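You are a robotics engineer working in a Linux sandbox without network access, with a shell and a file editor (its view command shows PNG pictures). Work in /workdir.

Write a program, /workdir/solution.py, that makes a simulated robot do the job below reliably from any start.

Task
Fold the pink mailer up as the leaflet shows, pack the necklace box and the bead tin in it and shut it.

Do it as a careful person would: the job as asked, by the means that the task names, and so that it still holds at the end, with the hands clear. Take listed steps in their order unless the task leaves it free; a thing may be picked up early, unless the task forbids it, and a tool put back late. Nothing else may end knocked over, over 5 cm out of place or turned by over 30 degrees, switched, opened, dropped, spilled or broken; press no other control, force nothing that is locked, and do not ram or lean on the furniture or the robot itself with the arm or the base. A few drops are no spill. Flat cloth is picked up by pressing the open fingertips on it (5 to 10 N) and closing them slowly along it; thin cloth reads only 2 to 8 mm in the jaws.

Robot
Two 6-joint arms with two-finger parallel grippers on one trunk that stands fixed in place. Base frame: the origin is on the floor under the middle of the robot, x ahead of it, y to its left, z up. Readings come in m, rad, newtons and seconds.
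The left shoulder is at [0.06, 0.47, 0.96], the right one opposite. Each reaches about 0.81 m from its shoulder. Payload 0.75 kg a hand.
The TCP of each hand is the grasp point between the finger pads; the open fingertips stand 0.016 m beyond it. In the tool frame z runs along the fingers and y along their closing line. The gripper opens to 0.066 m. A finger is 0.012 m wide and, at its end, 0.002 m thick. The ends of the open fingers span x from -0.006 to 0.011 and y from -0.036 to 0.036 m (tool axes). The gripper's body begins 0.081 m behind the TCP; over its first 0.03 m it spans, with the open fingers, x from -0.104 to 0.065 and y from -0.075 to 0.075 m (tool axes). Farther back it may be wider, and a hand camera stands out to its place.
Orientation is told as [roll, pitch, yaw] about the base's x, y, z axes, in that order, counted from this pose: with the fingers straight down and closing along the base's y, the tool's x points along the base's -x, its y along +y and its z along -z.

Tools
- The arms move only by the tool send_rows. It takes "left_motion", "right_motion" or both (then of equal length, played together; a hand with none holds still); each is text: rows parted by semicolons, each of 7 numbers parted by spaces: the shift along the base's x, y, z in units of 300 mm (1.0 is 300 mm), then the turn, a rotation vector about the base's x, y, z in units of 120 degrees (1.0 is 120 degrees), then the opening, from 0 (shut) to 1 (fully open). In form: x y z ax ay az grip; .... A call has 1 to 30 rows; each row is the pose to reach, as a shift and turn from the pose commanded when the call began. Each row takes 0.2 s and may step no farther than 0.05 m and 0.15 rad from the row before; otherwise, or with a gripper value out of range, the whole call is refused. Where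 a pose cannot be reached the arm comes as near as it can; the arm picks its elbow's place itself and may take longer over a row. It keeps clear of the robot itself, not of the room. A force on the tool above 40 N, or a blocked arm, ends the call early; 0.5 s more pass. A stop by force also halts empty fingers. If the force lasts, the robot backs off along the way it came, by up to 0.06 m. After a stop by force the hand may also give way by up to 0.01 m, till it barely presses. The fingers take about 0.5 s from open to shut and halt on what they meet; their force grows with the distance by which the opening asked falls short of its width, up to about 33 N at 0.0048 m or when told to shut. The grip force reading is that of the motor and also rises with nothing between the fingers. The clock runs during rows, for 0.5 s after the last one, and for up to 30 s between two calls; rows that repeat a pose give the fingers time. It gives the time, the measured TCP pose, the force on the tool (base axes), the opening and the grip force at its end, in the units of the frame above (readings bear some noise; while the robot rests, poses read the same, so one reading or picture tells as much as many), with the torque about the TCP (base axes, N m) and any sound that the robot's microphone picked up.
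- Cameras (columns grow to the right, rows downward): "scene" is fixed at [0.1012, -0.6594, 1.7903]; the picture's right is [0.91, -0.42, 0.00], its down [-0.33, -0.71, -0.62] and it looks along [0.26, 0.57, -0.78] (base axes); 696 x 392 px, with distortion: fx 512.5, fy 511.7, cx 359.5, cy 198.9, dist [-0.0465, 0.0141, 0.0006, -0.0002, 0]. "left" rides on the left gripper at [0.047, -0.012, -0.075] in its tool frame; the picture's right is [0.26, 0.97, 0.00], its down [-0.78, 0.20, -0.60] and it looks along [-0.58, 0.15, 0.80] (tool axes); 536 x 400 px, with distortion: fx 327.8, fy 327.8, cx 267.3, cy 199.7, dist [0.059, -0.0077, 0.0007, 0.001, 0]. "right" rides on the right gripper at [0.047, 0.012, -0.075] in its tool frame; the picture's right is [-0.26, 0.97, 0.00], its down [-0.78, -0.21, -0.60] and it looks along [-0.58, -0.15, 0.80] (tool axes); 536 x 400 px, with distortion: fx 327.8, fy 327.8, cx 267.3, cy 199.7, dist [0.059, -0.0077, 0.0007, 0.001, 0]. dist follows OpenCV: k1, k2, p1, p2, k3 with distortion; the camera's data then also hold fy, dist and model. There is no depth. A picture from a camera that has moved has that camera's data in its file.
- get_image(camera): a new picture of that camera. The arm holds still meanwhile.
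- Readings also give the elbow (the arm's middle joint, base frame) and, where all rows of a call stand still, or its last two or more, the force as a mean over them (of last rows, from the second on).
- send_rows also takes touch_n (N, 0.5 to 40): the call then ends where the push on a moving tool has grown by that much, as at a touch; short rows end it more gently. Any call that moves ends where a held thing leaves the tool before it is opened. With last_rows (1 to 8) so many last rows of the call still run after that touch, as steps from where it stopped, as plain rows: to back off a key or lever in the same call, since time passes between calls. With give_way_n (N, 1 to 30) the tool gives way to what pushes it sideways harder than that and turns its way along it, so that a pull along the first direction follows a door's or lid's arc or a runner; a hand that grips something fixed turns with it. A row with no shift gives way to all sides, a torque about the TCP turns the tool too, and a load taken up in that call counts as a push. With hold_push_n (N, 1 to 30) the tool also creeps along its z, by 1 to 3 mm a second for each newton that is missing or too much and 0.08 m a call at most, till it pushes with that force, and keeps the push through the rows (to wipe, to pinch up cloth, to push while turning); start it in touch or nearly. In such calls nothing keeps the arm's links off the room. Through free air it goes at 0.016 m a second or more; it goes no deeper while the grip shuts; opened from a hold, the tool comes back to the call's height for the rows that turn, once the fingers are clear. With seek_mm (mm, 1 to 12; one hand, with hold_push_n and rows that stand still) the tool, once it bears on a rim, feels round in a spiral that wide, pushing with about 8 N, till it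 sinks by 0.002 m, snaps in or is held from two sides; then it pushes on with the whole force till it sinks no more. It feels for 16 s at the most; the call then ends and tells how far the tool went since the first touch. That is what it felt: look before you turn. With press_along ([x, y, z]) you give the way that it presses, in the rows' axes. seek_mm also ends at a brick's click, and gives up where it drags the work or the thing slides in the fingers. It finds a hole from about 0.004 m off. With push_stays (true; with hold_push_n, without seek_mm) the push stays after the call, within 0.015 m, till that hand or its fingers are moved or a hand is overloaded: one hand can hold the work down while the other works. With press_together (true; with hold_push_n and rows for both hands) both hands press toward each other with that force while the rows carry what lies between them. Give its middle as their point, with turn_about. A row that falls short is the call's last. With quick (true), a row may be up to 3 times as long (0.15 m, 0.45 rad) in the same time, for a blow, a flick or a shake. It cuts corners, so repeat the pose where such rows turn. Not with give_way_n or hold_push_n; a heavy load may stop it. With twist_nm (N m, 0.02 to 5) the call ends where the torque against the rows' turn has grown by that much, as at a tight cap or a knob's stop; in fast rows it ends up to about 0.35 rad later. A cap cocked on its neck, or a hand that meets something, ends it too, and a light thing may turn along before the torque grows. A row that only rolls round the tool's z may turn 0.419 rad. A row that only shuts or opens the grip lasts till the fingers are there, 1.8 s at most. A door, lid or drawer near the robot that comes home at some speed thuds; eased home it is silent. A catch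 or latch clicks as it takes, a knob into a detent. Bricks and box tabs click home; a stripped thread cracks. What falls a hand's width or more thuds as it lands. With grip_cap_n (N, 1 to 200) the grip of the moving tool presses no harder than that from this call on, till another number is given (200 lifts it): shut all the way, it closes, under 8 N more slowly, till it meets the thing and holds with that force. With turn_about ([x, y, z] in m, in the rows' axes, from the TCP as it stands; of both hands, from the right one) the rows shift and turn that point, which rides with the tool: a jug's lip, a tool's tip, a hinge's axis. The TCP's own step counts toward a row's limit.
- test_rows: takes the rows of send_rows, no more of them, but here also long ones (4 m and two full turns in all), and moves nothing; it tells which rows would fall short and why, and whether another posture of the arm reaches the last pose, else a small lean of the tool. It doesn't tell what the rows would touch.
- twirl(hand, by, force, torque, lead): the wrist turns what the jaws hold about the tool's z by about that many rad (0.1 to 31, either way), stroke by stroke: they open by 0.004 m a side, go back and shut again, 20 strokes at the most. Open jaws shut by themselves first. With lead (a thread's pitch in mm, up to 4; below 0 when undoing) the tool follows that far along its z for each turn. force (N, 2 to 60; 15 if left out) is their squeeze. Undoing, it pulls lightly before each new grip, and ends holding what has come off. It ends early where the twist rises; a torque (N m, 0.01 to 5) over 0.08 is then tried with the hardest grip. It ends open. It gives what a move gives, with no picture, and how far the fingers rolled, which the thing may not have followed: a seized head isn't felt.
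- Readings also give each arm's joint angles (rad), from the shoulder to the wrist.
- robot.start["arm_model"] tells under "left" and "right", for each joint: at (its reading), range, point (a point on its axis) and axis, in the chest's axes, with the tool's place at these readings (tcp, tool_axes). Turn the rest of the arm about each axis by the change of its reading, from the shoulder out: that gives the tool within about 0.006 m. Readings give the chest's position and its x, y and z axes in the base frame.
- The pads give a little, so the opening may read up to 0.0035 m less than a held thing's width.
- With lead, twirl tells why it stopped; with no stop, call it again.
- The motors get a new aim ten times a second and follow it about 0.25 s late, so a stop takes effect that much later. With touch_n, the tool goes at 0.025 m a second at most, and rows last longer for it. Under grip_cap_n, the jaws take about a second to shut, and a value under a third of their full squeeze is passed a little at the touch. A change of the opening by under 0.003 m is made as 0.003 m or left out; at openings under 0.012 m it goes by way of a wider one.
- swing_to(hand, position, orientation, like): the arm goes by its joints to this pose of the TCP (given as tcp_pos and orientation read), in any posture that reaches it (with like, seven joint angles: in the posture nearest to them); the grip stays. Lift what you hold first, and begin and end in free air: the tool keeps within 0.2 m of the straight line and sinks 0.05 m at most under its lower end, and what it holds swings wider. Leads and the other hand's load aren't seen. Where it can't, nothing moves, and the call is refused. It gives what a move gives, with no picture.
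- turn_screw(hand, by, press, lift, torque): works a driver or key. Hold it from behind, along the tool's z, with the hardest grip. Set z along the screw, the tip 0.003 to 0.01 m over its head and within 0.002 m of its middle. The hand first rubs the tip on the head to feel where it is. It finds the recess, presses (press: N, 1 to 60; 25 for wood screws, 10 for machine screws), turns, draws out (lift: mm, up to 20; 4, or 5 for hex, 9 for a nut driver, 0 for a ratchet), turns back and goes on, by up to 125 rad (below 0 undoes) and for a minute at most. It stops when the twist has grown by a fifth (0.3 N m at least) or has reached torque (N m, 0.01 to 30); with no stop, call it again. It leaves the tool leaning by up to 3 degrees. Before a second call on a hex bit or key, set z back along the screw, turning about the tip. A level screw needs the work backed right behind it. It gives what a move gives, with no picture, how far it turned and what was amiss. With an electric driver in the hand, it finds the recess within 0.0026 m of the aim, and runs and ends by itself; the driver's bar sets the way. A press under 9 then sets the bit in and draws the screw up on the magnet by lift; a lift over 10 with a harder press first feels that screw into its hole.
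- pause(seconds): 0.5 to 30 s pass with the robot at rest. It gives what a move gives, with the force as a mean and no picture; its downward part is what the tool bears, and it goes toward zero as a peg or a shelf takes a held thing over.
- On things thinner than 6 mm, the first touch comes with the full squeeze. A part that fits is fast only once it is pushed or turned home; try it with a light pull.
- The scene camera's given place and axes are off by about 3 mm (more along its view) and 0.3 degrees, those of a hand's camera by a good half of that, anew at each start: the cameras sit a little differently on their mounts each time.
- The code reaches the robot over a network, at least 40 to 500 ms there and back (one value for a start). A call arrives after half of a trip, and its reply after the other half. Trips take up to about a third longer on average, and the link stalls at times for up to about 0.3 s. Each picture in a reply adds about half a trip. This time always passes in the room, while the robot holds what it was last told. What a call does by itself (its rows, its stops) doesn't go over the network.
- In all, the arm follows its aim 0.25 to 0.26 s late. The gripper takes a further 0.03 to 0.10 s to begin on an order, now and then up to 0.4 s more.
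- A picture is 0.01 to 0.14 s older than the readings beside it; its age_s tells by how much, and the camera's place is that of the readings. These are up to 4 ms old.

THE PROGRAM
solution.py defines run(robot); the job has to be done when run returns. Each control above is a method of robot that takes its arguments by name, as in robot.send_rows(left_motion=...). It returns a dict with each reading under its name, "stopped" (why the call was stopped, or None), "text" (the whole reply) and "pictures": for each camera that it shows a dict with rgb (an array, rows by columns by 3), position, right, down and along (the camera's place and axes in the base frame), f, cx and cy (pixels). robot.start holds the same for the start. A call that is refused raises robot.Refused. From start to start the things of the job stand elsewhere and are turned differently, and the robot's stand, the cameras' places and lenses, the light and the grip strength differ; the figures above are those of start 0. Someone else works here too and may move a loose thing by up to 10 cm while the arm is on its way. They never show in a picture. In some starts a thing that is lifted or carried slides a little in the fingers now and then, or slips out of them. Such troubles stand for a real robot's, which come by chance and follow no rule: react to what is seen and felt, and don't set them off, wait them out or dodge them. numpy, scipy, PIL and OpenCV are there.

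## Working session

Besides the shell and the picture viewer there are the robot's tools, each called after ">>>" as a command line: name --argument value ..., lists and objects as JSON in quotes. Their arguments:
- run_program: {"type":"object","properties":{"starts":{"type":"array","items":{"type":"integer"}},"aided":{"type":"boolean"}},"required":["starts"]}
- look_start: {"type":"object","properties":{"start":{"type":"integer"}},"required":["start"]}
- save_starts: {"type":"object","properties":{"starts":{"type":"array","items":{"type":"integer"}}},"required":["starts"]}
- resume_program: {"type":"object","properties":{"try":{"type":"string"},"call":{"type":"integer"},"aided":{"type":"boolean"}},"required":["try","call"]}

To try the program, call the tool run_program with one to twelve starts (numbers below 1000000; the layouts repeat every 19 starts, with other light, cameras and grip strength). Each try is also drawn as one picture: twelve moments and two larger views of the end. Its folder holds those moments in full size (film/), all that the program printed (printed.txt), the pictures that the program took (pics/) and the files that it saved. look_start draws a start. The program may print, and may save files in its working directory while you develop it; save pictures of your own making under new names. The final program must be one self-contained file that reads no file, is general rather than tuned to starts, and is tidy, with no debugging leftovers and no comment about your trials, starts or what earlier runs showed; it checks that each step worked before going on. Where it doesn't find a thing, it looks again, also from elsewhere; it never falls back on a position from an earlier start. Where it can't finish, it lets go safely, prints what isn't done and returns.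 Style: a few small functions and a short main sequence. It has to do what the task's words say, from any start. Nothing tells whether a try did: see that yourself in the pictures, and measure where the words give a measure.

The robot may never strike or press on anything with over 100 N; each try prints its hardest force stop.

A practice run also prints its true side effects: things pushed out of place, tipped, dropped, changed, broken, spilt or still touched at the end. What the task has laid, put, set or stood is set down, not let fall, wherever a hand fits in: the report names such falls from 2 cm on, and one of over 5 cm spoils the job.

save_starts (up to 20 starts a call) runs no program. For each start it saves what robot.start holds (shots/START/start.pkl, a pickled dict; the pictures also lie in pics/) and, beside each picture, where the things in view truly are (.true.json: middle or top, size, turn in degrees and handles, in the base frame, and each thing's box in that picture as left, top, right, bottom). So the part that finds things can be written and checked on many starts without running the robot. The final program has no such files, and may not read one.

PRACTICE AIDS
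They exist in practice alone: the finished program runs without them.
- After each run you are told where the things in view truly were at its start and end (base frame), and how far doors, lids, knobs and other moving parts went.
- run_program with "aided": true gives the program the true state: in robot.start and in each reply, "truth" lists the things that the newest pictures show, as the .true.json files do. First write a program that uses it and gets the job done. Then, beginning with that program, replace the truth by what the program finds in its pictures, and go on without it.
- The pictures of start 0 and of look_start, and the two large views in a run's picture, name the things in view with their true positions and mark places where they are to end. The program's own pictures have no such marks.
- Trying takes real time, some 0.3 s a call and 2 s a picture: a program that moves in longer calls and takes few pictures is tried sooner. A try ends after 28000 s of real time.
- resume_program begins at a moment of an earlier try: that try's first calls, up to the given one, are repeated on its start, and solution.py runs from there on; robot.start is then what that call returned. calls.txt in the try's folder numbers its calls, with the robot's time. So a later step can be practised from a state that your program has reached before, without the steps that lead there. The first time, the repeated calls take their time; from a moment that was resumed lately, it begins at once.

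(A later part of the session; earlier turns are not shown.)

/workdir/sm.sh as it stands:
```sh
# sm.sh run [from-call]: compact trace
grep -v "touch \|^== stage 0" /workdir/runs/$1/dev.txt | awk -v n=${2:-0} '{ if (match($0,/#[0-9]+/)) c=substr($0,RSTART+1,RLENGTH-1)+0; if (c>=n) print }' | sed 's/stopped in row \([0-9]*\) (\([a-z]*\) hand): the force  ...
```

>>> run_program --starts '[32,20,21,34,25,26,28,36]' --aided true

```text
start 32: the program ran to its end; ended at 2006 s after 958 calls; force stops 0; side effects: order box right side is still touched; order box right inner is still touched; order box front is still touched; necklace box was let fall 5 cm into its place; bead tin was let fall 3 cm into its place; picture: runs/076_start32/film.png
truly, at the start (base frame, m): pink mailer middle [0.346, 0.279, 0.741], turned -72.0 degrees; necklace box middle [0.443, -0.03, 0.758], turned -57.0 degrees; pink mailer inside top [0.35, 0.28, 0.743], turned -72.0 degrees; bead tin middle [0.352, -0.08, 0.757], turned 119.0 degrees; pink mailer right front ear middle [0.298, 0.134, 0.741], turned to -0.0 degrees (shut 90.0, open 0.0); blue bead board middle [0.408, -0.049, 0.744], turned -61.0 degrees; pink mailer right inner wall middle [0.409, 0.089, 0.741], turned to 0.0 degrees (shut 90.0, open 0.0); pink mailer left outer wall middle [0.306, 0.402, 0.741], turned to 0.0 degrees (shut 90.0, open 0.0); pink mailer right wall top middle [0.398, 0.122, 0.741], turned to 0.0 degrees (shut 90.0, open 0.0); pink mailer back wall middle [0.435, 0.308, 0.741], turned to -0.0 degrees (shut 90.0, open 0.0); pink mailer front wall middle [0.258, 0.25, 0.741], turned to 0.0 degrees (shut 90.0, open 0.0); pink mailer right outer wall middle [0.387, 0.155, 0.741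], turned to 0.0 degrees (shut 90.0, open 0.0); pink mailer left back ear middle [0.395, 0.424, 0.741], turned to 0.0 degrees (shut 90.0, open 0.0); pink mailer left wall top middle [0.295, 0.435, 0.741], turned to 0.0 degrees (shut 90.0, open 0.0); pink mailer left front ear middle [0.221, 0.366, 0.741], turned to -0.0 degrees (shut 90.0, open 0.0); pink mailer left inner wall middle [0.284, 0.468, 0.741], turned to 0.0 degrees (shut 90.0, open 0.0)
truly, at the end (base frame, m): pink mailer middle [0.288, 0.18, 0.741], turned -55.0 degrees; necklace box middle [0.304, 0.151, 0.753], turned -54.0 degrees; pink mailer inside top [0.291, 0.183, 0.743], turned -55.0 degrees; bead tin middle [0.278, 0.211, 0.752], turned 78.0 degrees; pink mailer right wall top middle [0.342, 0.103, 0.804], turned to 90.6 degrees (shut 90.0, open 0.0); pink mailer right inner wall middle [0.341, 0.105, 0.773], turned to 89.8 degrees (shut 90.0, open 0.0); pink mailer right outer wall middle [0.344, 0.1, 0.773], turned to 89.9 degrees (shut 90.0, open 0.0); pink mailer right front ear middle [0.314, 0.083, 0.772], turned to 89.6 degrees (shut 90.0, open 0.0); pink mailer right lid wing middle [0.403, 0.126, 0.865], turned to 0.9 degrees (shut 90.0, open 0.0); pink mailer front wall middle [0.237, 0.145, 0.773], turned to 89.4 degrees (shut 90.0, open 0.0); pink mailer left lid wing middle [0.276, 0.307, 0.865], turned to -0.0 degrees (shut 90.0, open 0.0); pink mailer back wall middle [0.339, 0.216, 0.773], turned to 89.4 degrees (shut 90.0, open 0.0); pink mailer lid middle [0.34, 0.217, 0.864], turned to -0.4 degrees (shut 90.0, open 0.0); pink mailer tuck flap middle [0.341, 0.217, 0.952], turned to -0.0 degrees (shut 90.0, open 0.0); blue bead board middle [0.408, -0.049, 0.744], turned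 -61.0 degrees; pink mailer left inner wall middle [0.235, 0.255, 0.773], turned to 86.9 degrees (shut 90.0, open 0.0)
truly, parts that move: pink mailer right front ear turns from 90 (shut) to 0 (open) degrees: -0 at the start, -28.7 to 147.1 on the way, 89.6 at the end; pink mailer right inner wall turns from 90 (shut) to 0 (open) degrees: 0 at the start, -0.3 to 109.3 on the way, 89.8 at the end; pink mailer left outer wall turns from 90 (shut) to 0 (open) degrees: 0 at the start, 0 to 90.4 on the way, 89.6 at the end; pink mailer right wall top turns from 90 (shut) to 0 (open) degrees: 0 at the start, -0.3 to 97.8 on the way, 90.6 at the end; pink mailer back wall turns from 90 (shut) to 0 (open) degrees: -0 at the start, -0.2 to 143.3 on the way, 89.4 at the end; pink mailer front wall turns from 90 (shut) to 0 (open) degrees: 0 at the start, -0.6 to 148.6 on the way, 89.4 at the end; pink mailer right outer wall turns from 90 (shut) to 0 (open) degrees: 0 at the start, -6.3 to 90.4 on the way, 89.9 at the end; pink mailer left back ear turns from 90 (shut) to 0 (open) degrees: 0 at the start, -48.3 to 149.4 on the way, 89.5 at the end
FAIL the flap and the wings: the left hand cannot get to its work #957 t2006 real2478 fixes[728]

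start 20: the program ran to its end; ended at 2427 s after 1080 calls; force stops 0; side effects: none; picture: runs/076_start20/film.png
truly, at the start (base frame, m): pink mailer middle [0.448, 0.229, 0.741], turned -57.0 degrees; necklace box middle [0.509, -0.102, 0.758], turned -93.0 degrees; pink mailer inside top [0.452, 0.232, 0.743], turned -57.0 degrees; bead tin middle [0.406, -0.09, 0.757], turned 83.0 degrees; pink mailer left outer wall middle [0.377, 0.338, 0.741], turned to 0.0 degrees (shut 90.0, open 0.0); pink mailer left back ear middle [0.458, 0.382, 0.741], turned to 0.0 degrees (shut 90.0, open 0.0); pink mailer left wall top middle [0.358, 0.367, 0.741], turned to 0.0 degrees (shut 90.0, open 0.0); pink mailer left inner wall middle [0.34, 0.396, 0.741], turned to 0.0 degrees (shut 90.0, open 0.0); pink mailer left front ear middle [0.305, 0.282, 0.741], turned to -0.0 degrees (shut 90.0, open 0.0); pink mailer back wall middle [0.527, 0.28, 0.741], turned to -0.0 degrees (shut 90.0, open 0.0); pink mailer left lid wing middle [0.543, 0.423, 0.741], turned to 0.0 degrees (shut 90.0, open 0.0); pink mailer front wall middle [0.371, 0.179, 0.741], turned to 0.0 degrees (shut 90.0, open 0.0); pink mailer lid middle [0.603, 0.33, 0.741], turned to -0.0 degrees (shut 90.0, open 0.0); pink mailer right back ear middle [0.592, 0.177, 0.741], turned to 0.0 degrees (shut 90.0, open 0.0); pink mailer right outer wall middle [0.519, 0.12, 0.741], turned to 0.0 degrees (shut 90.0, open 0.0); pink mailer tuck flap middle [0.676, 0.378, 0.741], turned to -0.0 degrees (shut 90.0, open 0.0)
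truly, at the end (base frame, m): pink mailer middle [0.311, 0.087, 0.741], turned -61.0 degrees; bead tin middle [0.307, 0.122, 0.752], turned 145.0 degrees; pink mailer left wall top middle [0.264, 0.17, 0.804], turned to 91.5 degrees (shut 90.0, open 0.0); pink mailer left lid wing middle [0.265, 0.159, 0.803], turned to 94.8 degrees (shut 90.0, open 0.0); pink mailer tuck flap middle [0.262, 0.06, 0.817], turned to 103.2 degrees (shut 90.0, open 0.0); pink mailer right wall top middle [0.357, 0.004, 0.804], turned to 91.9 degrees (shut 90.0, open 0.0); pink mailer left outer wall middle [0.263, 0.173, 0.773], turned to 89.6 degrees (shut 90.0, open 0.0); pink mailer right lid wing middle [0.349, 0.009, 0.803], turned to 91.3 degrees (shut 90.0, open 0.0); blue bead board middle [0.466, -0.125, 0.744], turned -83.0 degrees; pink mailer lid middle [0.314, 0.089, 0.825], turned to 69.2 degrees (shut 90.0, open 0.0); pink mailer front wall middle [0.257, 0.057, 0.773], turned to 89.6 degrees (shut 90.0, open 0.0); pink mailer right outer wall middle [0.359, 0.001, 0.773], turned to 89.6 degrees (shut 90.0, open 0.0); pink mailer back wall middle [0.364, 0.117, 0.773], turned to 91.2 degrees (shut 90.0, open 0.0)
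truly, parts that move: pink mailer left outer wall turns from 90 (shut) to 0 (open) degrees: 0 at the start, -0.5 to 90.4 on the way, 89.6 at the end; pink mailer left back ear turns from 90 (shut) to 0 (open) degrees: 0 at the start, -50.6 to 151.2 on the way, 89.6 at the end; pink mailer left wall top turns from 90 (shut) to 0 (open) degrees: 0 at the start, 0 to 99 on the way, 91.5 at the end; pink mailer left inner wall turns from 90 (shut) to 0 (open) degrees: 0 at the start, 0 to 110.3 on the way, 87.8 at the end; pink mailer left front ear turns from 90 (shut) to 0 (open) degrees: -0 at the start, -53.1 to 158.2 on the way, 89.5 at the end; pink mailer back wall turns from 90 (shut) to 0 (open) degrees: -0 at the start, -0 to 145.7 on the way, 91.2 at the end; pink mailer left lid wing turns from 90 (shut) to 0 (open) degrees: 0 at the start, -26.3 to 159.1 on the way, 94.8 at the end; pink mailer front wall turns from 90 (shut) to 0 (open) degrees: 0 at the start, -0.8 to 149.4 on the way, 89.6 at the end
FAIL shutting the lid: the lid is not shut #1079 t2424 real3025 fixes[1002, 1030, 1053, 1079]

start 21: the program ran to its end; ended at 1942 s after 844 calls; force stops 0; side effects: order box right side is still touched; order box right inner is still touched; picture: runs/076_start21/film.png
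truly, at the start (base frame, m): pink mailer middle [0.378, 0.106, 0.741], turned -67.0 degrees; necklace box middle [0.356, -0.25, 0.758], turned -136.0 degrees; pink mailer inside top [0.382, 0.107, 0.743], turned -67.0 degrees; bead tin middle [0.289, -0.171, 0.757], turned 40.0 degrees; blue bead board middle [0.331, -0.22, 0.744], turned -140.0 degrees; pink mailer right inner wall middle [0.455, -0.078, 0.741], turned to 0.0 degrees (shut 90.0, open 0.0); pink mailer front wall middle [0.293, 0.07, 0.741], turned to 0.0 degrees (shut 90.0, open 0.0); pink mailer left outer wall middle [0.328, 0.226, 0.741], turned to 0.0 degrees (shut 90.0, open 0.0); pink mailer left front ear middle [0.247, 0.184, 0.741], turned to -0.0 degrees (shut 90.0, open 0.0); pink mailer right front ear middle [0.341, -0.042, 0.741], turned to -0.0 degrees (shut 90.0, open 0.0); pink mailer right wall top middle [0.442, -0.046, 0.741], turned to 0.0 degrees (shut 90.0, open 0.0); pink mailer left wall top middle [0.315, 0.258, 0.741], turned to 0.0 degrees (shut 90.0, open 0.0); pink mailer right outer wall middle [0.428, -0.014, 0.741], turned to 0.0 degrees (shut 90.0, open 0.0); pink mailer back wall middle [0.464, 0.142, 0.741], turned to -0.0 degrees (shut 90.0, open 0.0); pink mailer left back ear middle [0.416, 0.254, 0.741], turned to 0.0 degrees (shut 90.0, open 0.0); pink mailer left inner wall middle [0.302, 0.29, 0.741], turned to 0.0 degrees (shut 90.0, open 0.0)
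truly, at the end (base frame, m): pink mailer middle [0.324, 0.084, 0.742], turned -69.0 degrees; necklace box middle [0.337, 0.057, 0.753], turned -67.0 degrees; pink mailer inside top [0.327, 0.085, 0.743], turned -69.0 degrees; bead tin middle [0.324, 0.123, 0.752], turned 142.0 degrees; pink mailer right wall top middle [0.358, -0.005, 0.805], turned to 86.4 degrees (shut 90.0, open 0.0); pink mailer right inner wall middle [0.356, -0.002, 0.774], turned to 94.1 degrees (shut 90.0, open 0.0); pink mailer right outer wall middle [0.359, -0.008, 0.773], turned to 89.6 degrees (shut 90.0, open 0.0); pink mailer right lid wing middle [0.423, 0.004, 0.865], turned to -0.2 degrees (shut 90.0, open 0.0); pink mailer front wall middle [0.266, 0.062, 0.773], turned to 89.4 degrees (shut 90.0, open 0.0); pink mailer back wall middle [0.381, 0.106, 0.773], turned to 89.3 degrees (shut 90.0, open 0.0); pink mailer lid middle [0.383, 0.107, 0.864], turned to -1.1 degrees (shut 90.0, open 0.0); pink mailer left inner wall middle [0.291, 0.169, 0.773], turned to 88.5 degrees (shut 90.0, open 0.0); pink mailer left wall top middle [0.289, 0.173, 0.804], turned to 90.8 degrees (shut 90.0, open 0.0); pink mailer tuck flap middle [0.386, 0.108, 0.952], turned to 0.0 degrees (shut 90.0, open 0.0); pink mailer left outer wall middle [0.288, 0.176, 0.773], turned to 89.6 degrees (shut 90.0, open 0.0); blue bead board middle [0.331, -0.22, 0.744], turned -140.0 degrees
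truly, parts that move: pink mailer right inner wall turns from 90 (shut) to 0 (open) degrees: 0 at the start, 0 to 110 on the way, 94.1 at the end; pink mailer front wall turns from 90 (shut) to 0 (open) degrees: 0 at the start, 0 to 150.8 on the way, 89.4 at the end; pink mailer left outer wall turns from 90 (shut) to 0 (open) degrees: 0 at the start, -0.5 to 90.4 on the way, 89.6 at the end; pink mailer left front ear turns from 90 (shut) to 0 (open) degrees: -0 at the start, -53.3 to 139.6 on the way, 89.5 at the end; pink mailer right front ear turns from 90 (shut) to 0 (open) degrees: -0 at the start, -38.8 to 141.8 on the way, 89.5 at the end; pink mailer right wall top turns from 90 (shut) to 0 (open) degrees: 0 at the start, -0.2 to 98.4 on the way, 86.4 at the end; pink mailer left wall top turns from 90 (shut) to 0 (open) degrees: 0 at the start, 0 to 98.7 on the way, 90.8 at the end; pink mailer right outer wall turns from 90 (shut) to 0 (open) degrees: 0 at the start, -3.7 to 90.4 on the way, 89.6 at the end
FAIL the flap and the wings: the left hand cannot get to its work #843 t1942 real2328 fixes[445, 685, 747, 778, 817]

start 34: the program ran to its end; ended at 1760 s after 776 calls; force stops 0; side effects: order box on the floor; picture: runs/076_start34/film.png
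truly, at the start (base frame, m): pink mailer middle [0.445, 0.271, 0.741], turned -69.0 degrees; necklace box middle [0.559, -0.135, 0.758], turned -74.0 degrees; pink mailer inside top [0.449, 0.273, 0.743], turned -69.0 degrees; bead tin middle [0.457, -0.157, 0.757], turned 102.0 degrees; pink mailer front wall middle [0.359, 0.239, 0.741], turned to 0.0 degrees (shut 90.0, open 0.0); pink mailer left front ear middle [0.316, 0.354, 0.741], turned to -0.0 degrees (shut 90.0, open 0.0); pink mailer left outer wall middle [0.4, 0.393, 0.741], turned to 0.0 degrees (shut 90.0, open 0.0); pink mailer right front ear middle [0.403, 0.125, 0.741], turned to -0.0 degrees (shut 90.0, open 0.0); pink mailer left wall top middle [0.387, 0.426, 0.741], turned to 0.0 degrees (shut 90.0, open 0.0); pink mailer right outer wall middle [0.491, 0.15, 0.741], turned to 0.0 degrees (shut 90.0, open 0.0); pink mailer left inner wall middle [0.375, 0.458, 0.741], turned to 0.0 degrees (shut 90.0, open 0.0); pink mailer back wall middle [0.533, 0.304, 0.741], turned to -0.0 degrees (shut 90.0, open 0.0); pink mailer left back ear middle [0.488, 0.418, 0.741], turned to 0.0 degrees (shut 90.0, open 0.0); pink mailer right wall top middle [0.504, 0.117, 0.741], turned to 0.0 degrees (shut 90.0, open 0.0); pink mailer right back ear middle [0.574, 0.189, 0.741], turned to 0.0 degrees (shut 90.0, open 0.0); pink mailer right inner wall middle [0.516, 0.085, 0.741], turned to 0.0 degrees (shut 90.0, open 0.0)
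truly, at the end (base frame, m): pink mailer middle [0.306, 0.215, 0.063], turned -26.0 degrees; necklace box middle [0.56, -0.142, 0.758], turned -68.0 degrees; blue bead board middle [0.519, -0.158, 0.744], turned -71.0 degrees; teal t-shirt middle [0.73, -0.237, 0.772], its own corners (two of the hem, then the upper outer ends) [[0.734, -0.316, 0.741], [0.726, -0.244, 0.741], [0.828, -0.188, 0.741], [0.653, -0.292, 0.741]], the middle of its top edge [0.752, -0.153, 0.745], 20% lying open
truly, parts that move: pink mailer front wall turns from 90 (shut) to 0 (open) degrees: 0 at the start, -0.4 to 149.4 on the way, 89.6 at the end; pink mailer left front ear turns from 90 (shut) to 0 (open) degrees: -0 at the start, -52.3 to 159.7 on the way, 89.6 at the end; pink mailer left outer wall turns from 90 (shut) to 0 (open) degrees: 0 at the start, -0.6 to 90.5 on the way, 89.6 at the end; pink mailer right front ear turns from 90 (shut) to 0 (open) degrees: -0 at the start, -32.6 to 152.3 on the way, 89.5 at the end; pink mailer left wall top turns from 90 (shut) to 0 (open) degrees: 0 at the start, 0 to 98.1 on the way, 91.6 at the end; pink mailer right outer wall turns from 90 (shut) to 0 (open) degrees: 0 at the start, -5.2 to 90.4 on the way, 89.6 at the end; pink mailer left inner wall turns from 90 (shut) to 0 (open) degrees: 0 at the start, 0 to 110.6 on the way, 87.7 at the end; pink mailer back wall turns from 90 (shut) to 0 (open) degrees: -0 at the start, -0 to 147 on the way, 90.5 at the end
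FAIL packing: the mailer is not seen clearly #775 t1751 real2137 fixes[]

start 25: the program ran to its end; ended at 2237 s after 886 calls; force stops 0; side effects: none; picture: runs/076_start25/film.png
truly, at the start (base frame, m): pink mailer middle [0.372, 0.179, 0.741], turned -81.0 degrees; necklace box middle [0.436, -0.223, 0.758], turned 153.0 degrees; pink mailer inside top [0.376, 0.179, 0.743], turned -81.0 degrees; bead tin middle [0.489, -0.134, 0.757], turned -31.0 degrees; pink mailer right inner wall middle [0.402, -0.018, 0.741], turned to 0.0 degrees (shut 90.0, open 0.0); pink mailer right wall top middle [0.397, 0.016, 0.741], turned to 0.0 degrees (shut 90.0, open 0.0); pink mailer right front ear middle [0.3, 0.044, 0.741], turned to -0.0 degrees (shut 90.0, open 0.0); blue bead board middle [0.456, -0.188, 0.744], turned 149.0 degrees; pink mailer right outer wall middle [0.392, 0.05, 0.741], turned to 0.0 degrees (shut 90.0, open 0.0); pink mailer left back ear middle [0.445, 0.314, 0.741], turned to 0.0 degrees (shut 90.0, open 0.0); pink mailer left outer wall middle [0.353, 0.307, 0.741], turned to 0.0 degrees (shut 90.0, open 0.0); pink mailer back wall middle [0.464, 0.193, 0.741], turned to -0.0 degrees (shut 90.0, open 0.0); pink mailer left wall top middle [0.348, 0.342, 0.741], turned to 0.0 degrees (shut 90.0, open 0.0); pink mailer left inner wall middle [0.343, 0.376, 0.741], turned to 0.0 degrees (shut 90.0, open 0.0); pink mailer left lid wing middle [0.539, 0.316, 0.741], turned to 0.0 degrees (shut 90.0, open 0.0); pink mailer right back ear middle [0.481, 0.071, 0.741], turned to 0.0 degrees (shut 90.0, open 0.0)
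truly, at the end (base frame, m): blue bead board middle [0.456, -0.188, 0.744], turned 149.0 degrees; pink mailer right wall top middle [0.363, -0.001, 0.804], turned to 92.1 degrees (shut 90.0, open 0.0); pink mailer left wall top middle [0.282, 0.171, 0.805], turned to 87.3 degrees (shut 90.0, open 0.0); pink mailer right outer wall middle [0.365, -0.004, 0.773], turned to 89.6 degrees (shut 90.0, open 0.0); pink mailer right inner wall middle [0.362, 0.002, 0.773], turned to 87.3 degrees (shut 90.0, open 0.0); pink mailer right lid wing middle [0.359, 0.008, 0.779], turned to 94.5 degrees (shut 90.0, open 0.0); pink mailer left outer wall middle [0.281, 0.174, 0.773], turned to 89.6 degrees (shut 90.0, open 0.0); pink mailer left inner wall middle [0.284, 0.168, 0.774], turned to 92.0 degrees (shut 90.0, open 0.0); pink mailer left lid wing middle [0.287, 0.162, 0.779], turned to 94.7 degrees (shut 90.0, open 0.0); pink mailer front wall middle [0.267, 0.059, 0.773], turned to 89.2 degrees (shut 90.0, open 0.0); pink mailer tuck flap middle [0.269, 0.06, 0.772], turned to 88.7 degrees (shut 90.0, open 0.0); pink mailer lid middle [0.323, 0.085, 0.802], turned to 91.0 degrees (shut 90.0, open 0.0); pink mailer back wall middle [0.378, 0.111, 0.773], turned to 91.2 degrees (shut 90.0, open 0.0); teal t-shirt middle [0.68, -0.287, 0.772], its own corners (two of the hem, then the upper outer ends) [[0.684, -0.366, 0.741], [0.676, -0.294, 0.741], [0.778, -0.238, 0.741], [0.603, -0.342, 0.741]], the middle of its top edge [0.702, -0.203, 0.745], 20% lying open
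truly, parts that move: pink mailer right inner wall turns from 90 (shut) to 0 (open) degrees: 0 at the start, 0 to 101.5 on the way, 87.3 at the end; pink mailer right wall top turns from 90 (shut) to 0 (open) degrees: 0 at the start, -0.3 to 98.3 on the way, 92.1 at the end; pink mailer right front ear turns from 90 (shut) to 0 (open) degrees: -0 at the start, -32.5 to 152.9 on the way, 89.5 at the end; pink mailer right outer wall turns from 90 (shut) to 0 (open) degrees: 0 at the start, -3.5 to 90.4 on the way, 89.6 at the end; pink mailer left back ear turns from 90 (shut) to 0 (open) degrees: 0 at the start, -52.1 to 152.8 on the way, 89.6 at the end; pink mailer left outer wall turns from 90 (shut) to 0 (open) degrees: 0 at the start, -0.5 to 90.4 on the way, 89.6 at the end; pink mailer back wall turns from 90 (shut) to 0 (open) degrees: -0 at the start, -0.2 to 145.8 on the way, 91.2 at the end; pink mailer left wall top turns from 90 (shut) to 0 (open) degrees: 0 at the start, 0 to 98.2 on the way, 87.3 at the end
OK #885 t2236 real2870 fixes[]

start 26: the program ran to its end; ended at 2161 s after 976 calls; force stops 0; side effects: none; picture: runs/076_start26/film.png
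truly, at the start (base frame, m): pink mailer middle [0.361, 0.229, 0.741], turned -63.0 degrees; necklace box middle [0.309, -0.244, 0.758], turned 180.0 degrees; pink mailer inside top [0.364, 0.231, 0.743], turned -63.0 degrees; bead tin middle [0.317, -0.14, 0.757], turned -4.0 degrees; pink mailer back wall middle [0.443, 0.272, 0.741], turned to -0.0 degrees (shut 90.0, open 0.0); pink mailer lid middle [0.524, 0.315, 0.741], turned to -0.0 degrees (shut 90.0, open 0.0); pink mailer right back ear middle [0.499, 0.163, 0.741], turned to 0.0 degrees (shut 90.0, open 0.0); pink mailer left back ear middle [0.386, 0.38, 0.741], turned to 0.0 degrees (shut 90.0, open 0.0); pink mailer right lid wing middle [0.576, 0.217, 0.741], turned to 0.0 degrees (shut 90.0, open 0.0); pink mailer left lid wing middle [0.474, 0.413, 0.741], turned to 0.0 degrees (shut 90.0, open 0.0); pink mailer right front ear middle [0.336, 0.079, 0.741], turned to -0.0 degrees (shut 90.0, open 0.0); pink mailer tuck flap middle [0.602, 0.355, 0.741], turned to -0.0 degrees (shut 90.0, open 0.0); blue bead board middle [0.312, -0.204, 0.744], turned 176.0 degrees; pink mailer right outer wall middle [0.421, 0.114, 0.741], turned to 0.0 degrees (shut 90.0, open 0.0); pink mailer left outer wall middle [0.301, 0.345, 0.741], turned to 0.0 degrees (shut 90.0, open 0.0); pink mailer right inner wall middle [0.453, 0.053, 0.741], turned to 0.0 degrees (shut 90.0, open 0.0)
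truly, at the end (base frame, m): pink mailer middle [0.317, 0.082, 0.741], turned -68.0 degrees; blue bead board middle [0.312, -0.204, 0.744], turned 176.0 degrees; pink mailer right wall top middle [0.352, -0.007, 0.804], turned to 91.9 degrees (shut 90.0, open 0.0); pink mailer right outer wall middle [0.354, -0.01, 0.773], turned to 89.6 degrees (shut 90.0, open 0.0); pink mailer left wall top middle [0.282, 0.17, 0.804], turned to 90.7 degrees (shut 90.0, open 0.0); pink mailer right inner wall middle [0.351, -0.003, 0.773], turned to 87.5 degrees (shut 90.0, open 0.0); pink mailer right lid wing middle [0.349, 0.001, 0.779], turned to 91.9 degrees (shut 90.0, open 0.0); pink mailer left back ear middle [0.313, 0.182, 0.771], turned to 89.6 degrees (shut 90.0, open 0.0); pink mailer left outer wall middle [0.281, 0.173, 0.773], turned to 89.6 degrees (shut 90.0, open 0.0); pink mailer left inner wall middle [0.284, 0.166, 0.773], turned to 88.6 degrees (shut 90.0, open 0.0); pink mailer left lid wing middle [0.286, 0.161, 0.779], turned to 94.1 degrees (shut 90.0, open 0.0); pink mailer front wall middle [0.26, 0.059, 0.773], turned to 89.2 degrees (shut 90.0, open 0.0); pink mailer tuck flap middle [0.263, 0.06, 0.772], turned to 88.6 degrees (shut 90.0, open 0.0); pink mailer lid middle [0.318, 0.082, 0.802], turned to 91.0 degrees (shut 90.0, open 0.0); pink mailer back wall middle [0.374, 0.104, 0.773], turned to 91.2 degrees (shut 90.0, open 0.0); teal t-shirt middle [0.63, -0.287, 0.772], its own corners (two of the hem, then the upper outer ends) [[0.634, -0.366, 0.741], [0.626, -0.294, 0.741], [0.728, -0.238, 0.741], [0.553, -0.342, 0.741]], the middle of its top edge [0.652, -0.203, 0.745], 20% lying open
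truly, parts that move: pink mailer back wall turns from 90 (shut) to 0 (open) degrees: -0 at the start, -0.3 to 145.2 on the way, 91.2 at the end; pink mailer lid turns from 90 (shut) to 0 (open) degrees: -0 at the start, -5.1 to 91 on the way, 91 at the end; pink mailer right back ear turns from 90 (shut) to 0 (open) degrees: 0 at the start, -21.4 to 152.5 on the way, 89.6 at the end; pink mailer left back ear turns from 90 (shut) to 0 (open) degrees: 0 at the start, -52.4 to 152.2 on the way, 89.6 at the end; pink mailer right lid wing turns from 90 (shut) to 0 (open) degrees: 0 at the start, 0 to 154.4 on the way, 91.9 at the end; pink mailer left lid wing turns from 90 (shut) to 0 (open) degrees: 0 at the start, -26.8 to 158 on the way, 94.1 at the end; pink mailer right front ear turns from 90 (shut) to 0 (open) degrees: -0 at the start, -40.6 to 144.5 on the way, 89.5 at the end; pink mailer tuck flap turns from 90 (shut) to 0 (open) degrees: -0 at the start, -0 to 140.1 on the way, 88.6 at the end
OK #975 t2161 real2684 fixes[462]

start 28: the program ran to its end; ended at 800 s after 362 calls; force stops 0; side effects: order box right inner is still touched; picture: runs/076_start28/film.png
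truly, at the start (base frame, m): pink mailer middle [0.315, 0.224, 0.741], turned -67.0 degrees; necklace box middle [0.333, -0.182, 0.758], turned 12.0 degrees; pink mailer inside top [0.319, 0.225, 0.743], turned -67.0 degrees; bead tin middle [0.348, -0.285, 0.757], turned -172.0 degrees; pink mailer right outer wall middle [0.366, 0.104, 0.741], turned to 0.0 degrees (shut 90.0, open 0.0); pink mailer back wall middle [0.401, 0.26, 0.741], turned to -0.0 degrees (shut 90.0, open 0.0); pink mailer right back ear middle [0.447, 0.147, 0.741], turned to 0.0 degrees (shut 90.0, open 0.0); pink mailer right wall top middle [0.38, 0.072, 0.741], turned to 0.0 degrees (shut 90.0, open 0.0); pink mailer front wall middle [0.23, 0.187, 0.741], turned to 0.0 degrees (shut 90.0, open 0.0); pink mailer right front ear middle [0.279, 0.075, 0.741], turned to -0.0 degrees (shut 90.0, open 0.0); pink mailer right inner wall middle [0.393, 0.04, 0.741], turned to 0.0 degrees (shut 90.0, open 0.0); blue bead board middle [0.339, -0.222, 0.744], turned 8.0 degrees; pink mailer right lid wing middle [0.529, 0.195, 0.741], turned to 0.0 degrees (shut 90.0, open 0.0); pink mailer lid middle [0.485, 0.296, 0.741], turned to -0.0 degrees (shut 90.0, open 0.0); pink mailer left back ear middle [0.351, 0.372, 0.741], turned to 0.0 degrees (shut 90.0, open 0.0); pink mailer left outer wall middle [0.264, 0.343, 0.741], turned to 0.0 degrees (shut 90.0, open 0.0)
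truly, at the end (base frame, m): pink mailer middle [0.41, 0.14, 0.742], turned -95.0 degrees; necklace box middle [0.333, -0.182, 0.758], turned 12.0 degrees; pink mailer inside top [0.414, 0.14, 0.743], turned -95.0 degrees; bead tin middle [0.348, -0.285, 0.757], turned -172.0 degrees; pink mailer right inner wall middle [0.394, -0.058, 0.741], turned to 0.2 degrees (shut 90.0, open 0.0); pink mailer right wall top middle [0.397, -0.024, 0.741], turned to -0.2 degrees (shut 90.0, open 0.0); pink mailer right outer wall middle [0.4, 0.01, 0.742], turned to -0.0 degrees (shut 90.0, open 0.0); pink mailer right front ear middle [0.323, 0.026, 0.769], turned to -20.3 degrees (shut 90.0, open 0.0); pink mailer right back ear middle [0.468, 0.013, 0.771], turned to -5.3 degrees (shut 90.0, open 0.0); pink mailer left lid wing middle [0.495, 0.244, 0.865], turned to 0.0 degrees (shut 90.0, open 0.0); blue bead board middle [0.339, -0.222, 0.744], turned 8.0 degrees; pink mailer right lid wing middle [0.477, 0.024, 0.865], turned to 0.7 degrees (shut 90.0, open 0.0); pink mailer tuck flap middle [0.498, 0.133, 0.951], turned to -1.0 degrees (shut 90.0, open 0.0); pink mailer front wall middle [0.342, 0.146, 0.772], turned to 76.5 degrees (shut 90.0, open 0.0); pink mailer lid middle [0.486, 0.134, 0.864], turned to -1.2 degrees (shut 90.0, open 0.0); pink mailer left front ear middle [0.376, 0.235, 0.777], turned to 96.8 degrees (shut 90.0, open 0.0)
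truly, parts that move: pink mailer right outer wall turns from 90 (shut) to 0 (open) degrees: 0 at the start, -4.5 to 1.6 on the way, -0 at the end; pink mailer back wall turns from 90 (shut) to 0 (open) degrees: -0 at the start, -0.1 to 143.3 on the way, 83.8 at the end; pink mailer right back ear turns from 90 (shut) to 0 (open) degrees: 0 at the start, -16.3 to 0.5 on the way, -5.3 at the end; pink mailer right wall top turns from 90 (shut) to 0 (open) degrees: 0 at the start, -0.2 to 1.6 on the way, -0.2 at the end; pink mailer front wall turns from 90 (shut) to 0 (open) degrees: 0 at the start, -0.6 to 151.3 on the way, 76.5 at the end; pink mailer right front ear turns from 90 (shut) to 0 (open) degrees: -0 at the start, -40.6 to 1.4 on the way, -20.3 at the end; pink mailer right inner wall turns from 90 (shut) to 0 (open) degrees: 0 at the start, 0 to 2.1 on the way, 0.2 at the end; pink mailer right lid wing turns from 90 (shut) to 0 (open) degrees: 0 at the start, 0 to 0.9 on the way, 0.7 at the end
FAIL the left side: the back wall is not upright #361 t799 real884 fixes[]

start 36: the program ran to its end; ended at 2143 s after 939 calls; force stops 0; side effects: none; picture: runs/076_start36/film.png
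truly, at the start (base frame, m): pink mailer middle [0.361, 0.235, 0.741], turned -94.0 degrees; necklace box middle [0.425, -0.119, 0.758], turned -70.0 degrees; pink mailer inside top [0.365, 0.235, 0.743], turned -94.0 degrees; bead tin middle [0.325, -0.148, 0.757], turned 106.0 degrees; pink mailer right inner wall middle [0.348, 0.037, 0.741], turned to 0.0 degrees (shut 90.0, open 0.0); blue bead board middle [0.387, -0.13, 0.744], turned -74.0 degrees; pink mailer right wall top middle [0.351, 0.071, 0.741], turned to 0.0 degrees (shut 90.0, open 0.0); pink mailer right outer wall middle [0.353, 0.106, 0.741], turned to 0.0 degrees (shut 90.0, open 0.0); pink mailer front wall middle [0.269, 0.242, 0.741], turned to 0.0 degrees (shut 90.0, open 0.0); pink mailer right back ear middle [0.445, 0.107, 0.741], turned to 0.0 degrees (shut 90.0, open 0.0); pink mailer right front ear middle [0.262, 0.119, 0.741], turned to -0.0 degrees (shut 90.0, open 0.0); pink mailer back wall middle [0.454, 0.229, 0.741], turned to -0.0 degrees (shut 90.0, open 0.0); pink mailer left outer wall middle [0.37, 0.365, 0.741], turned to 0.0 degrees (shut 90.0, open 0.0); pink mailer left front ear middle [0.278, 0.364, 0.741], turned to -0.0 degrees (shut 90.0, open 0.0); pink mailer left wall top middle [0.372, 0.4, 0.741], turned to 0.0 degrees (shut 90.0, open 0.0); pink mailer left back ear middle [0.461, 0.352, 0.741], turned to 0.0 degrees (shut 90.0, open 0.0)
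truly, at the end (base frame, m): blue bead board middle [0.387, -0.13, 0.744], turned -74.0 degrees; pink mailer right wall top middle [0.34, 0.001, 0.805], turned to 85.2 degrees (shut 90.0, open 0.0); pink mailer right outer wall middle [0.342, -0.003, 0.773], turned to 89.6 degrees (shut 90.0, open 0.0); pink mailer right inner wall middle [0.339, 0.004, 0.774], turned to 94.2 degrees (shut 90.0, open 0.0); pink mailer right lid wing middle [0.337, 0.009, 0.779], turned to 91.1 degrees (shut 90.0, open 0.0); pink mailer left wall top middle [0.268, 0.177, 0.804], turned to 91.7 degrees (shut 90.0, open 0.0); pink mailer left outer wall middle [0.267, 0.18, 0.773], turned to 89.6 degrees (shut 90.0, open 0.0); pink mailer left inner wall middle [0.269, 0.173, 0.773], turned to 87.6 degrees (shut 90.0, open 0.0); pink mailer left lid wing middle [0.272, 0.167, 0.779], turned to 94.8 degrees (shut 90.0, open 0.0); pink mailer front wall middle [0.247, 0.065, 0.773], turned to 89.2 degrees (shut 90.0, open 0.0); pink mailer tuck flap middle [0.25, 0.066, 0.772], turned to 88.6 degrees (shut 90.0, open 0.0); pink mailer lid middle [0.304, 0.089, 0.802], turned to 91.0 degrees (shut 90.0, open 0.0); pink mailer back wall middle [0.36, 0.112, 0.773], turned to 91.2 degrees (shut 90.0, open 0.0); teal t-shirt middle [0.63, -0.287, 0.772], its own corners (two of the hem, then the upper outer ends) [[0.634, -0.366, 0.741], [0.626, -0.294, 0.741], [0.728, -0.238, 0.741], [0.553, -0.342, 0.741]], the middle of its top edge [0.652, -0.203, 0.745], 20% lying open
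truly, parts that move: pink mailer right inner wall turns from 90 (shut) to 0 (open) degrees: 0 at the start, 0 to 110.1 on the way, 94.2 at the end; pink mailer right wall top turns from 90 (shut) to 0 (open) degrees: 0 at the start, -0.2 to 99.1 on the way, 85.2 at the end; pink mailer right outer wall turns from 90 (shut) to 0 (open) degrees: 0 at the start, -5.8 to 90.4 on the way, 89.6 at the end; pink mailer front wall turns from 90 (shut) to 0 (open) degrees: 0 at the start, -0.5 to 150.9 on the way, 89.2 at the end; pink mailer right back ear turns from 90 (shut) to 0 (open) degrees: 0 at the start, -21.8 to 157.6 on the way, 89.6 at the end; pink mailer right front ear turns from 90 (shut) to 0 (open) degrees: -0 at the start, -38.7 to 140.6 on the way, 89.5 at the end; pink mailer back wall turns from 90 (shut) to 0 (open) degrees: -0 at the start, -0.4 to 145.4 on the way, 91.2 at the end; pink mailer left outer wall turns from 90 (shut) to 0 (open) degrees: 0 at the start, -0.2 to 90.4 on the way, 89.6 at the end
OK #938 t2143 real2764 fixes[99, 182, 487, 628, 847]
```

```bash
cd /workdir; for s in 32 21 34; do n=$(grep "stage 5" runs/076_start$s/dev.txt | sed 's/.*#\([0-9]*\).*/\1/'); echo "## $s"; sh sm.sh 076_start$s $n 170 | grep -v "peek end" | head -48; done
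```

```text
## 32
== stage 5 packing #740 real2112
carry #740 [320. 125. 22.]
pinch_wall #742 1 18
 see #753 r2 M328,126,25 plan[-9. 1. -2.] e[0.6 2.1 -0.5] 
 see #771 r1 M330,129,23 e[-0.7 1.2 -0.1] 
 spot #773 necklace box True [443. -30. 748.] [-3.1 0.5 0. ] 0
pack_once #773 necklace box
 spot #777 necklace box True [443. -30. 748.] [-2.1 0.5 0. ] 0
 see #802 r1 M282,201,32 plan[47. -71. -9.] e[0.4 2.2 -0.8] AGAIN
 see #808 r2 M282,201,32 e[0.5 2.5 -0.8] 
 spot #812 necklace box True [444. -29. 748.] [-1.1 4.5 0. ] -1
pack_once #812 necklace box
 spot #815 necklace box True [444. -29. 748.] [-0.1 4.5 0. ] -1
 !! 826 ['right hand out of reach, approached as far as the arm can: row 1 (row 1: joint 2 at its end (1 is at the shoulder); short by 0.011 m and 0.017 rad)']
 !! 827 ["right hand out of reach, approached as far as the arm can: row 1 (row 1: the arm would meet the robot's body; short by 0.015 m and 0.035 rad)"]
 !! 828 ["right hand out of reach, approached as far as the arm can: row 1 (row 1: the arm would meet the robot's body; short by 0.021 m and 0.052 rad)"]
 see #838 r1 M282,201,32 e[0.5 2.5 -0.8] AGAIN
 see #842 r2 M282,201,32 e[-0.8 2.4 -1. ] 
 spot #846 necklace box True [296. 169. 743.] [-1. 0.2 -0.2] 0
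 spot #850 bead tin True [352. -80. 748.] [-2.1 3.5 0. ] -29
pack_once #850 bead tin
 spot #853 bead tin True [352. -80. 748.] [-1.1 3.5 0. ] -29
 see #884 r1 M288,179,35 plan[-7. 24. -4.] e[-6.8 24.4 -4. ]* AGAIN
 see #889 r2 M288,179,35 plan[-7. 24. -4.] e[-1. 2.9 -0.2] 
 spot #894 bead tin True [354. -71. 748.] [-2.1 3.5 0. ] -33
pack_once #894 bead tin
 spot #898 bead tin True [354. -71. 748.] [-1.1 1.5 0. ] -33
 !! 911 ['right hand out of reach, approached as far as the arm can: row 2 (row 2: joint 2 at its end (1 is at the shoulder); short by 0.01 m and 0.0 rad)']
 !! 912 ['right hand out of reach, approached as far as the arm can: row 1 (row 1: joint 2 at its end (1 is at the shoulder); short by 0.007 m and 0.0 rad)']
 see #924 r1 M288,179,35 e[-1. 2.9 -0.2] AGAIN
 see #929 r2 M288,179,35 e[-0.4 2.7 -0.2] 
 spot #933 bead tin True [278. 209. 743.] [-0.6 1.7 -0.2] 12
== stage 6 the flap and the wings #933 real2403
pinch_wall #933 -1 42
 see #953 l2 M288,180,35 e[1.9 1.3 0.5] lid:-0(-1) flap:-0(-2) Lw:-0(-1) 
fold_flap #953 t1990
swing_by_grip #953 left flap 145
 !! 955 ["left hand out of reach, approached as far as the arm can: row 24 (row 24: the arm would meet the robot's body; short by 0.02 m and 0.052 rad)"]
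 !! 956 ["left hand out of reach, approached as far as the arm can: row 2 (row 2: the arm would meet the robot's body; short by 0.023 m and 0.052 rad)"]
 !! 957 ["left hand out of reach, approached as far as the arm can: row 1 (row 1: the arm would meet the robot's body; short by 0.003 m and 0.017 rad)"]
== end FAIL the flap and the wings: the left hand cannot get to its work #957 real2478
## 21
== stage 5 packing #718 real2074
carry #718 [320. 85. 22.]
pinch_wall #722 1 18
 see #737 r2 M321,82,21 e[-0.1 2. 0.3] 
 see #747 r1 M322,83,21 e[-1.6 -0.5 0.1] flap:0(16)* 
 spot #752 necklace box True [356. -250. 748.] [-2.8 1.4 0. ] 1
pack_once #752 necklace box
 spot #755 necklace box True [356. -250. 748.] [0.2 0.4 0. ] -2
 see #778 r1 M322,83,21 e[-1. -0.4 -0. ] flap:0(16)* 
 spot #783 necklace box True [334. 58. 743.] [-2.3 -0.5 -0.2] 1
 spot #786 bead tin True [289. -171. 748.] [1.2 2.4 0. ] 50
pack_once #786 bead tin
 spot #791 bead tin True [289. -171. 748.] [1.2 1.4 0. ] 50
 see #812 r1 M325,79,21 e[-4. 3.6 -0. ] flap:0(16)* AGAIN
 see #817 r2 M325,79,21 e[-1.3 2.4 -0. ] flap:0(16)* 
 spot #822 bead tin True [324. 119. 743.] [-1.4 1. -0.2] -52
== stage 6 the flap and the wings #822 real2258
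pinch_wall #822 -1 42
 see #840 l2 M324,84,21 e[-0.4 0.1 0.7] lid:-1(-2) flap:0(2) Lw:0(1) 
fold_flap #840 t1930
swing_by_grip #840 left flap 145
 !! 841 ["left hand out of reach, approached as far as the arm can: row 30 (row 30: the arm would meet the robot's body; short by 0.004 m and 0.07 rad)"]
 !! 842 ["left hand out of reach, approached as far as the arm can: row 4 (row 4: the arm would meet the robot's body; short by 0.007 m and 0.14 rad)"]
 !! 843 ["left hand out of reach, approached as far as the arm can: row 2 (row 2: the arm would meet the robot's body; short by 0.007 m and 0.105 rad)"]
== end FAIL the flap and the wings: the left hand cannot get to its work #843 real2328
## 34
== stage 5 packing #638 real1823
carry #638 [320. 85. 22.]
pinch_wall #642 1 18
 !! 643 ["left hand out of reach, approached as far as the arm can: row 1 (row 1: the arm would meet the robot's body; short by 0.004 m and 0.0 rad)"]
 see #651 r2 M328,86,22 plan[-8. -1. 0.] e[-8.2 -2.5 -0.1] 
 see #669 r1 M328,86,22 plan[-8. -2. -0.] e[-7.7 -1.7 -0.3] 
 spot #673 necklace box True [557. -145. 748.] [-12.5 -3.8 0. ] 4
pack_once #673 necklace box
 spot #676 necklace box True [557. -145. 748.] [-10.5 -2.8 0. ] -2
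 see #705 r1 M247,229,3 plan[73. -145. 19.] e[-7.6 -4.2 -0.1] AGAIN
 see #708 r2 M247,229,3 plan[-8. -4. -0.] e[-7. -2.2 -0.3] 
 spot #713 necklace box True [559. -144. 748.] [-12.5 -5.8 0. ] -1
pack_once #713 necklace box
 spot #718 necklace box True [559. -144. 748.] [-10.5 -3.8 0. ] -1
 !! 728 ['heard: thud']
 !! 729 ['right hand out of reach, approached as far as the arm can: row 3 (row 3: joint 6 at its end (1 is at the shoulder); short by 0.034 m and 0.105 rad)']
 !! 733 ['right hand out of reach, approached as far as the arm can: row 13 (row 13: joint 6 at its end (1 is at the shoulder); short by 0.009 m and 0.035 rad)']
 !! 734 ['right hand out of reach, approached as far as the arm can: row 24 (row 24: joint 6 at its end (1 is at the shoulder); short by 0.007 m and 0.035 rad)']
 !! 735 ['right hand out of reach, approached as far as the arm can: row 25 (row 25: joint 6 at its end (1 is at the shoulder); short by 0.009 m and 0.035 rad)']
 see #756 r1 M306,215,64 tilt90 plan[-66. 12. -61.] e[-66. 11.8 -61.3]* AGAIN
 see #759 r2 M306,215,64 tilt90 plan[-66. 12. -61.] e[-66. 11.8 -61.3]* AGAIN
 see #764 r3 M306,215,64 tilt90 plan[-66. 12. -61.] e[-66. 11.8 -61.3]* AGAIN
 see #769 r3 M306,215,64 tilt90 plan[-66. 12. -61.] e[-66. 11.8 -61.3]* AGAIN
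 see #773 r3 M306,215,64 tilt90 plan[-66. 12. -61.] e[-66. 11.8 -61.3]* AGAIN
 see #775 r3 M306,215,64 tilt90 plan[-66. 12. -61.] e[-66. 11.8 -61.3]* AGAIN
== end FAIL packing: the mailer is not seen clearly #775 real2137
```

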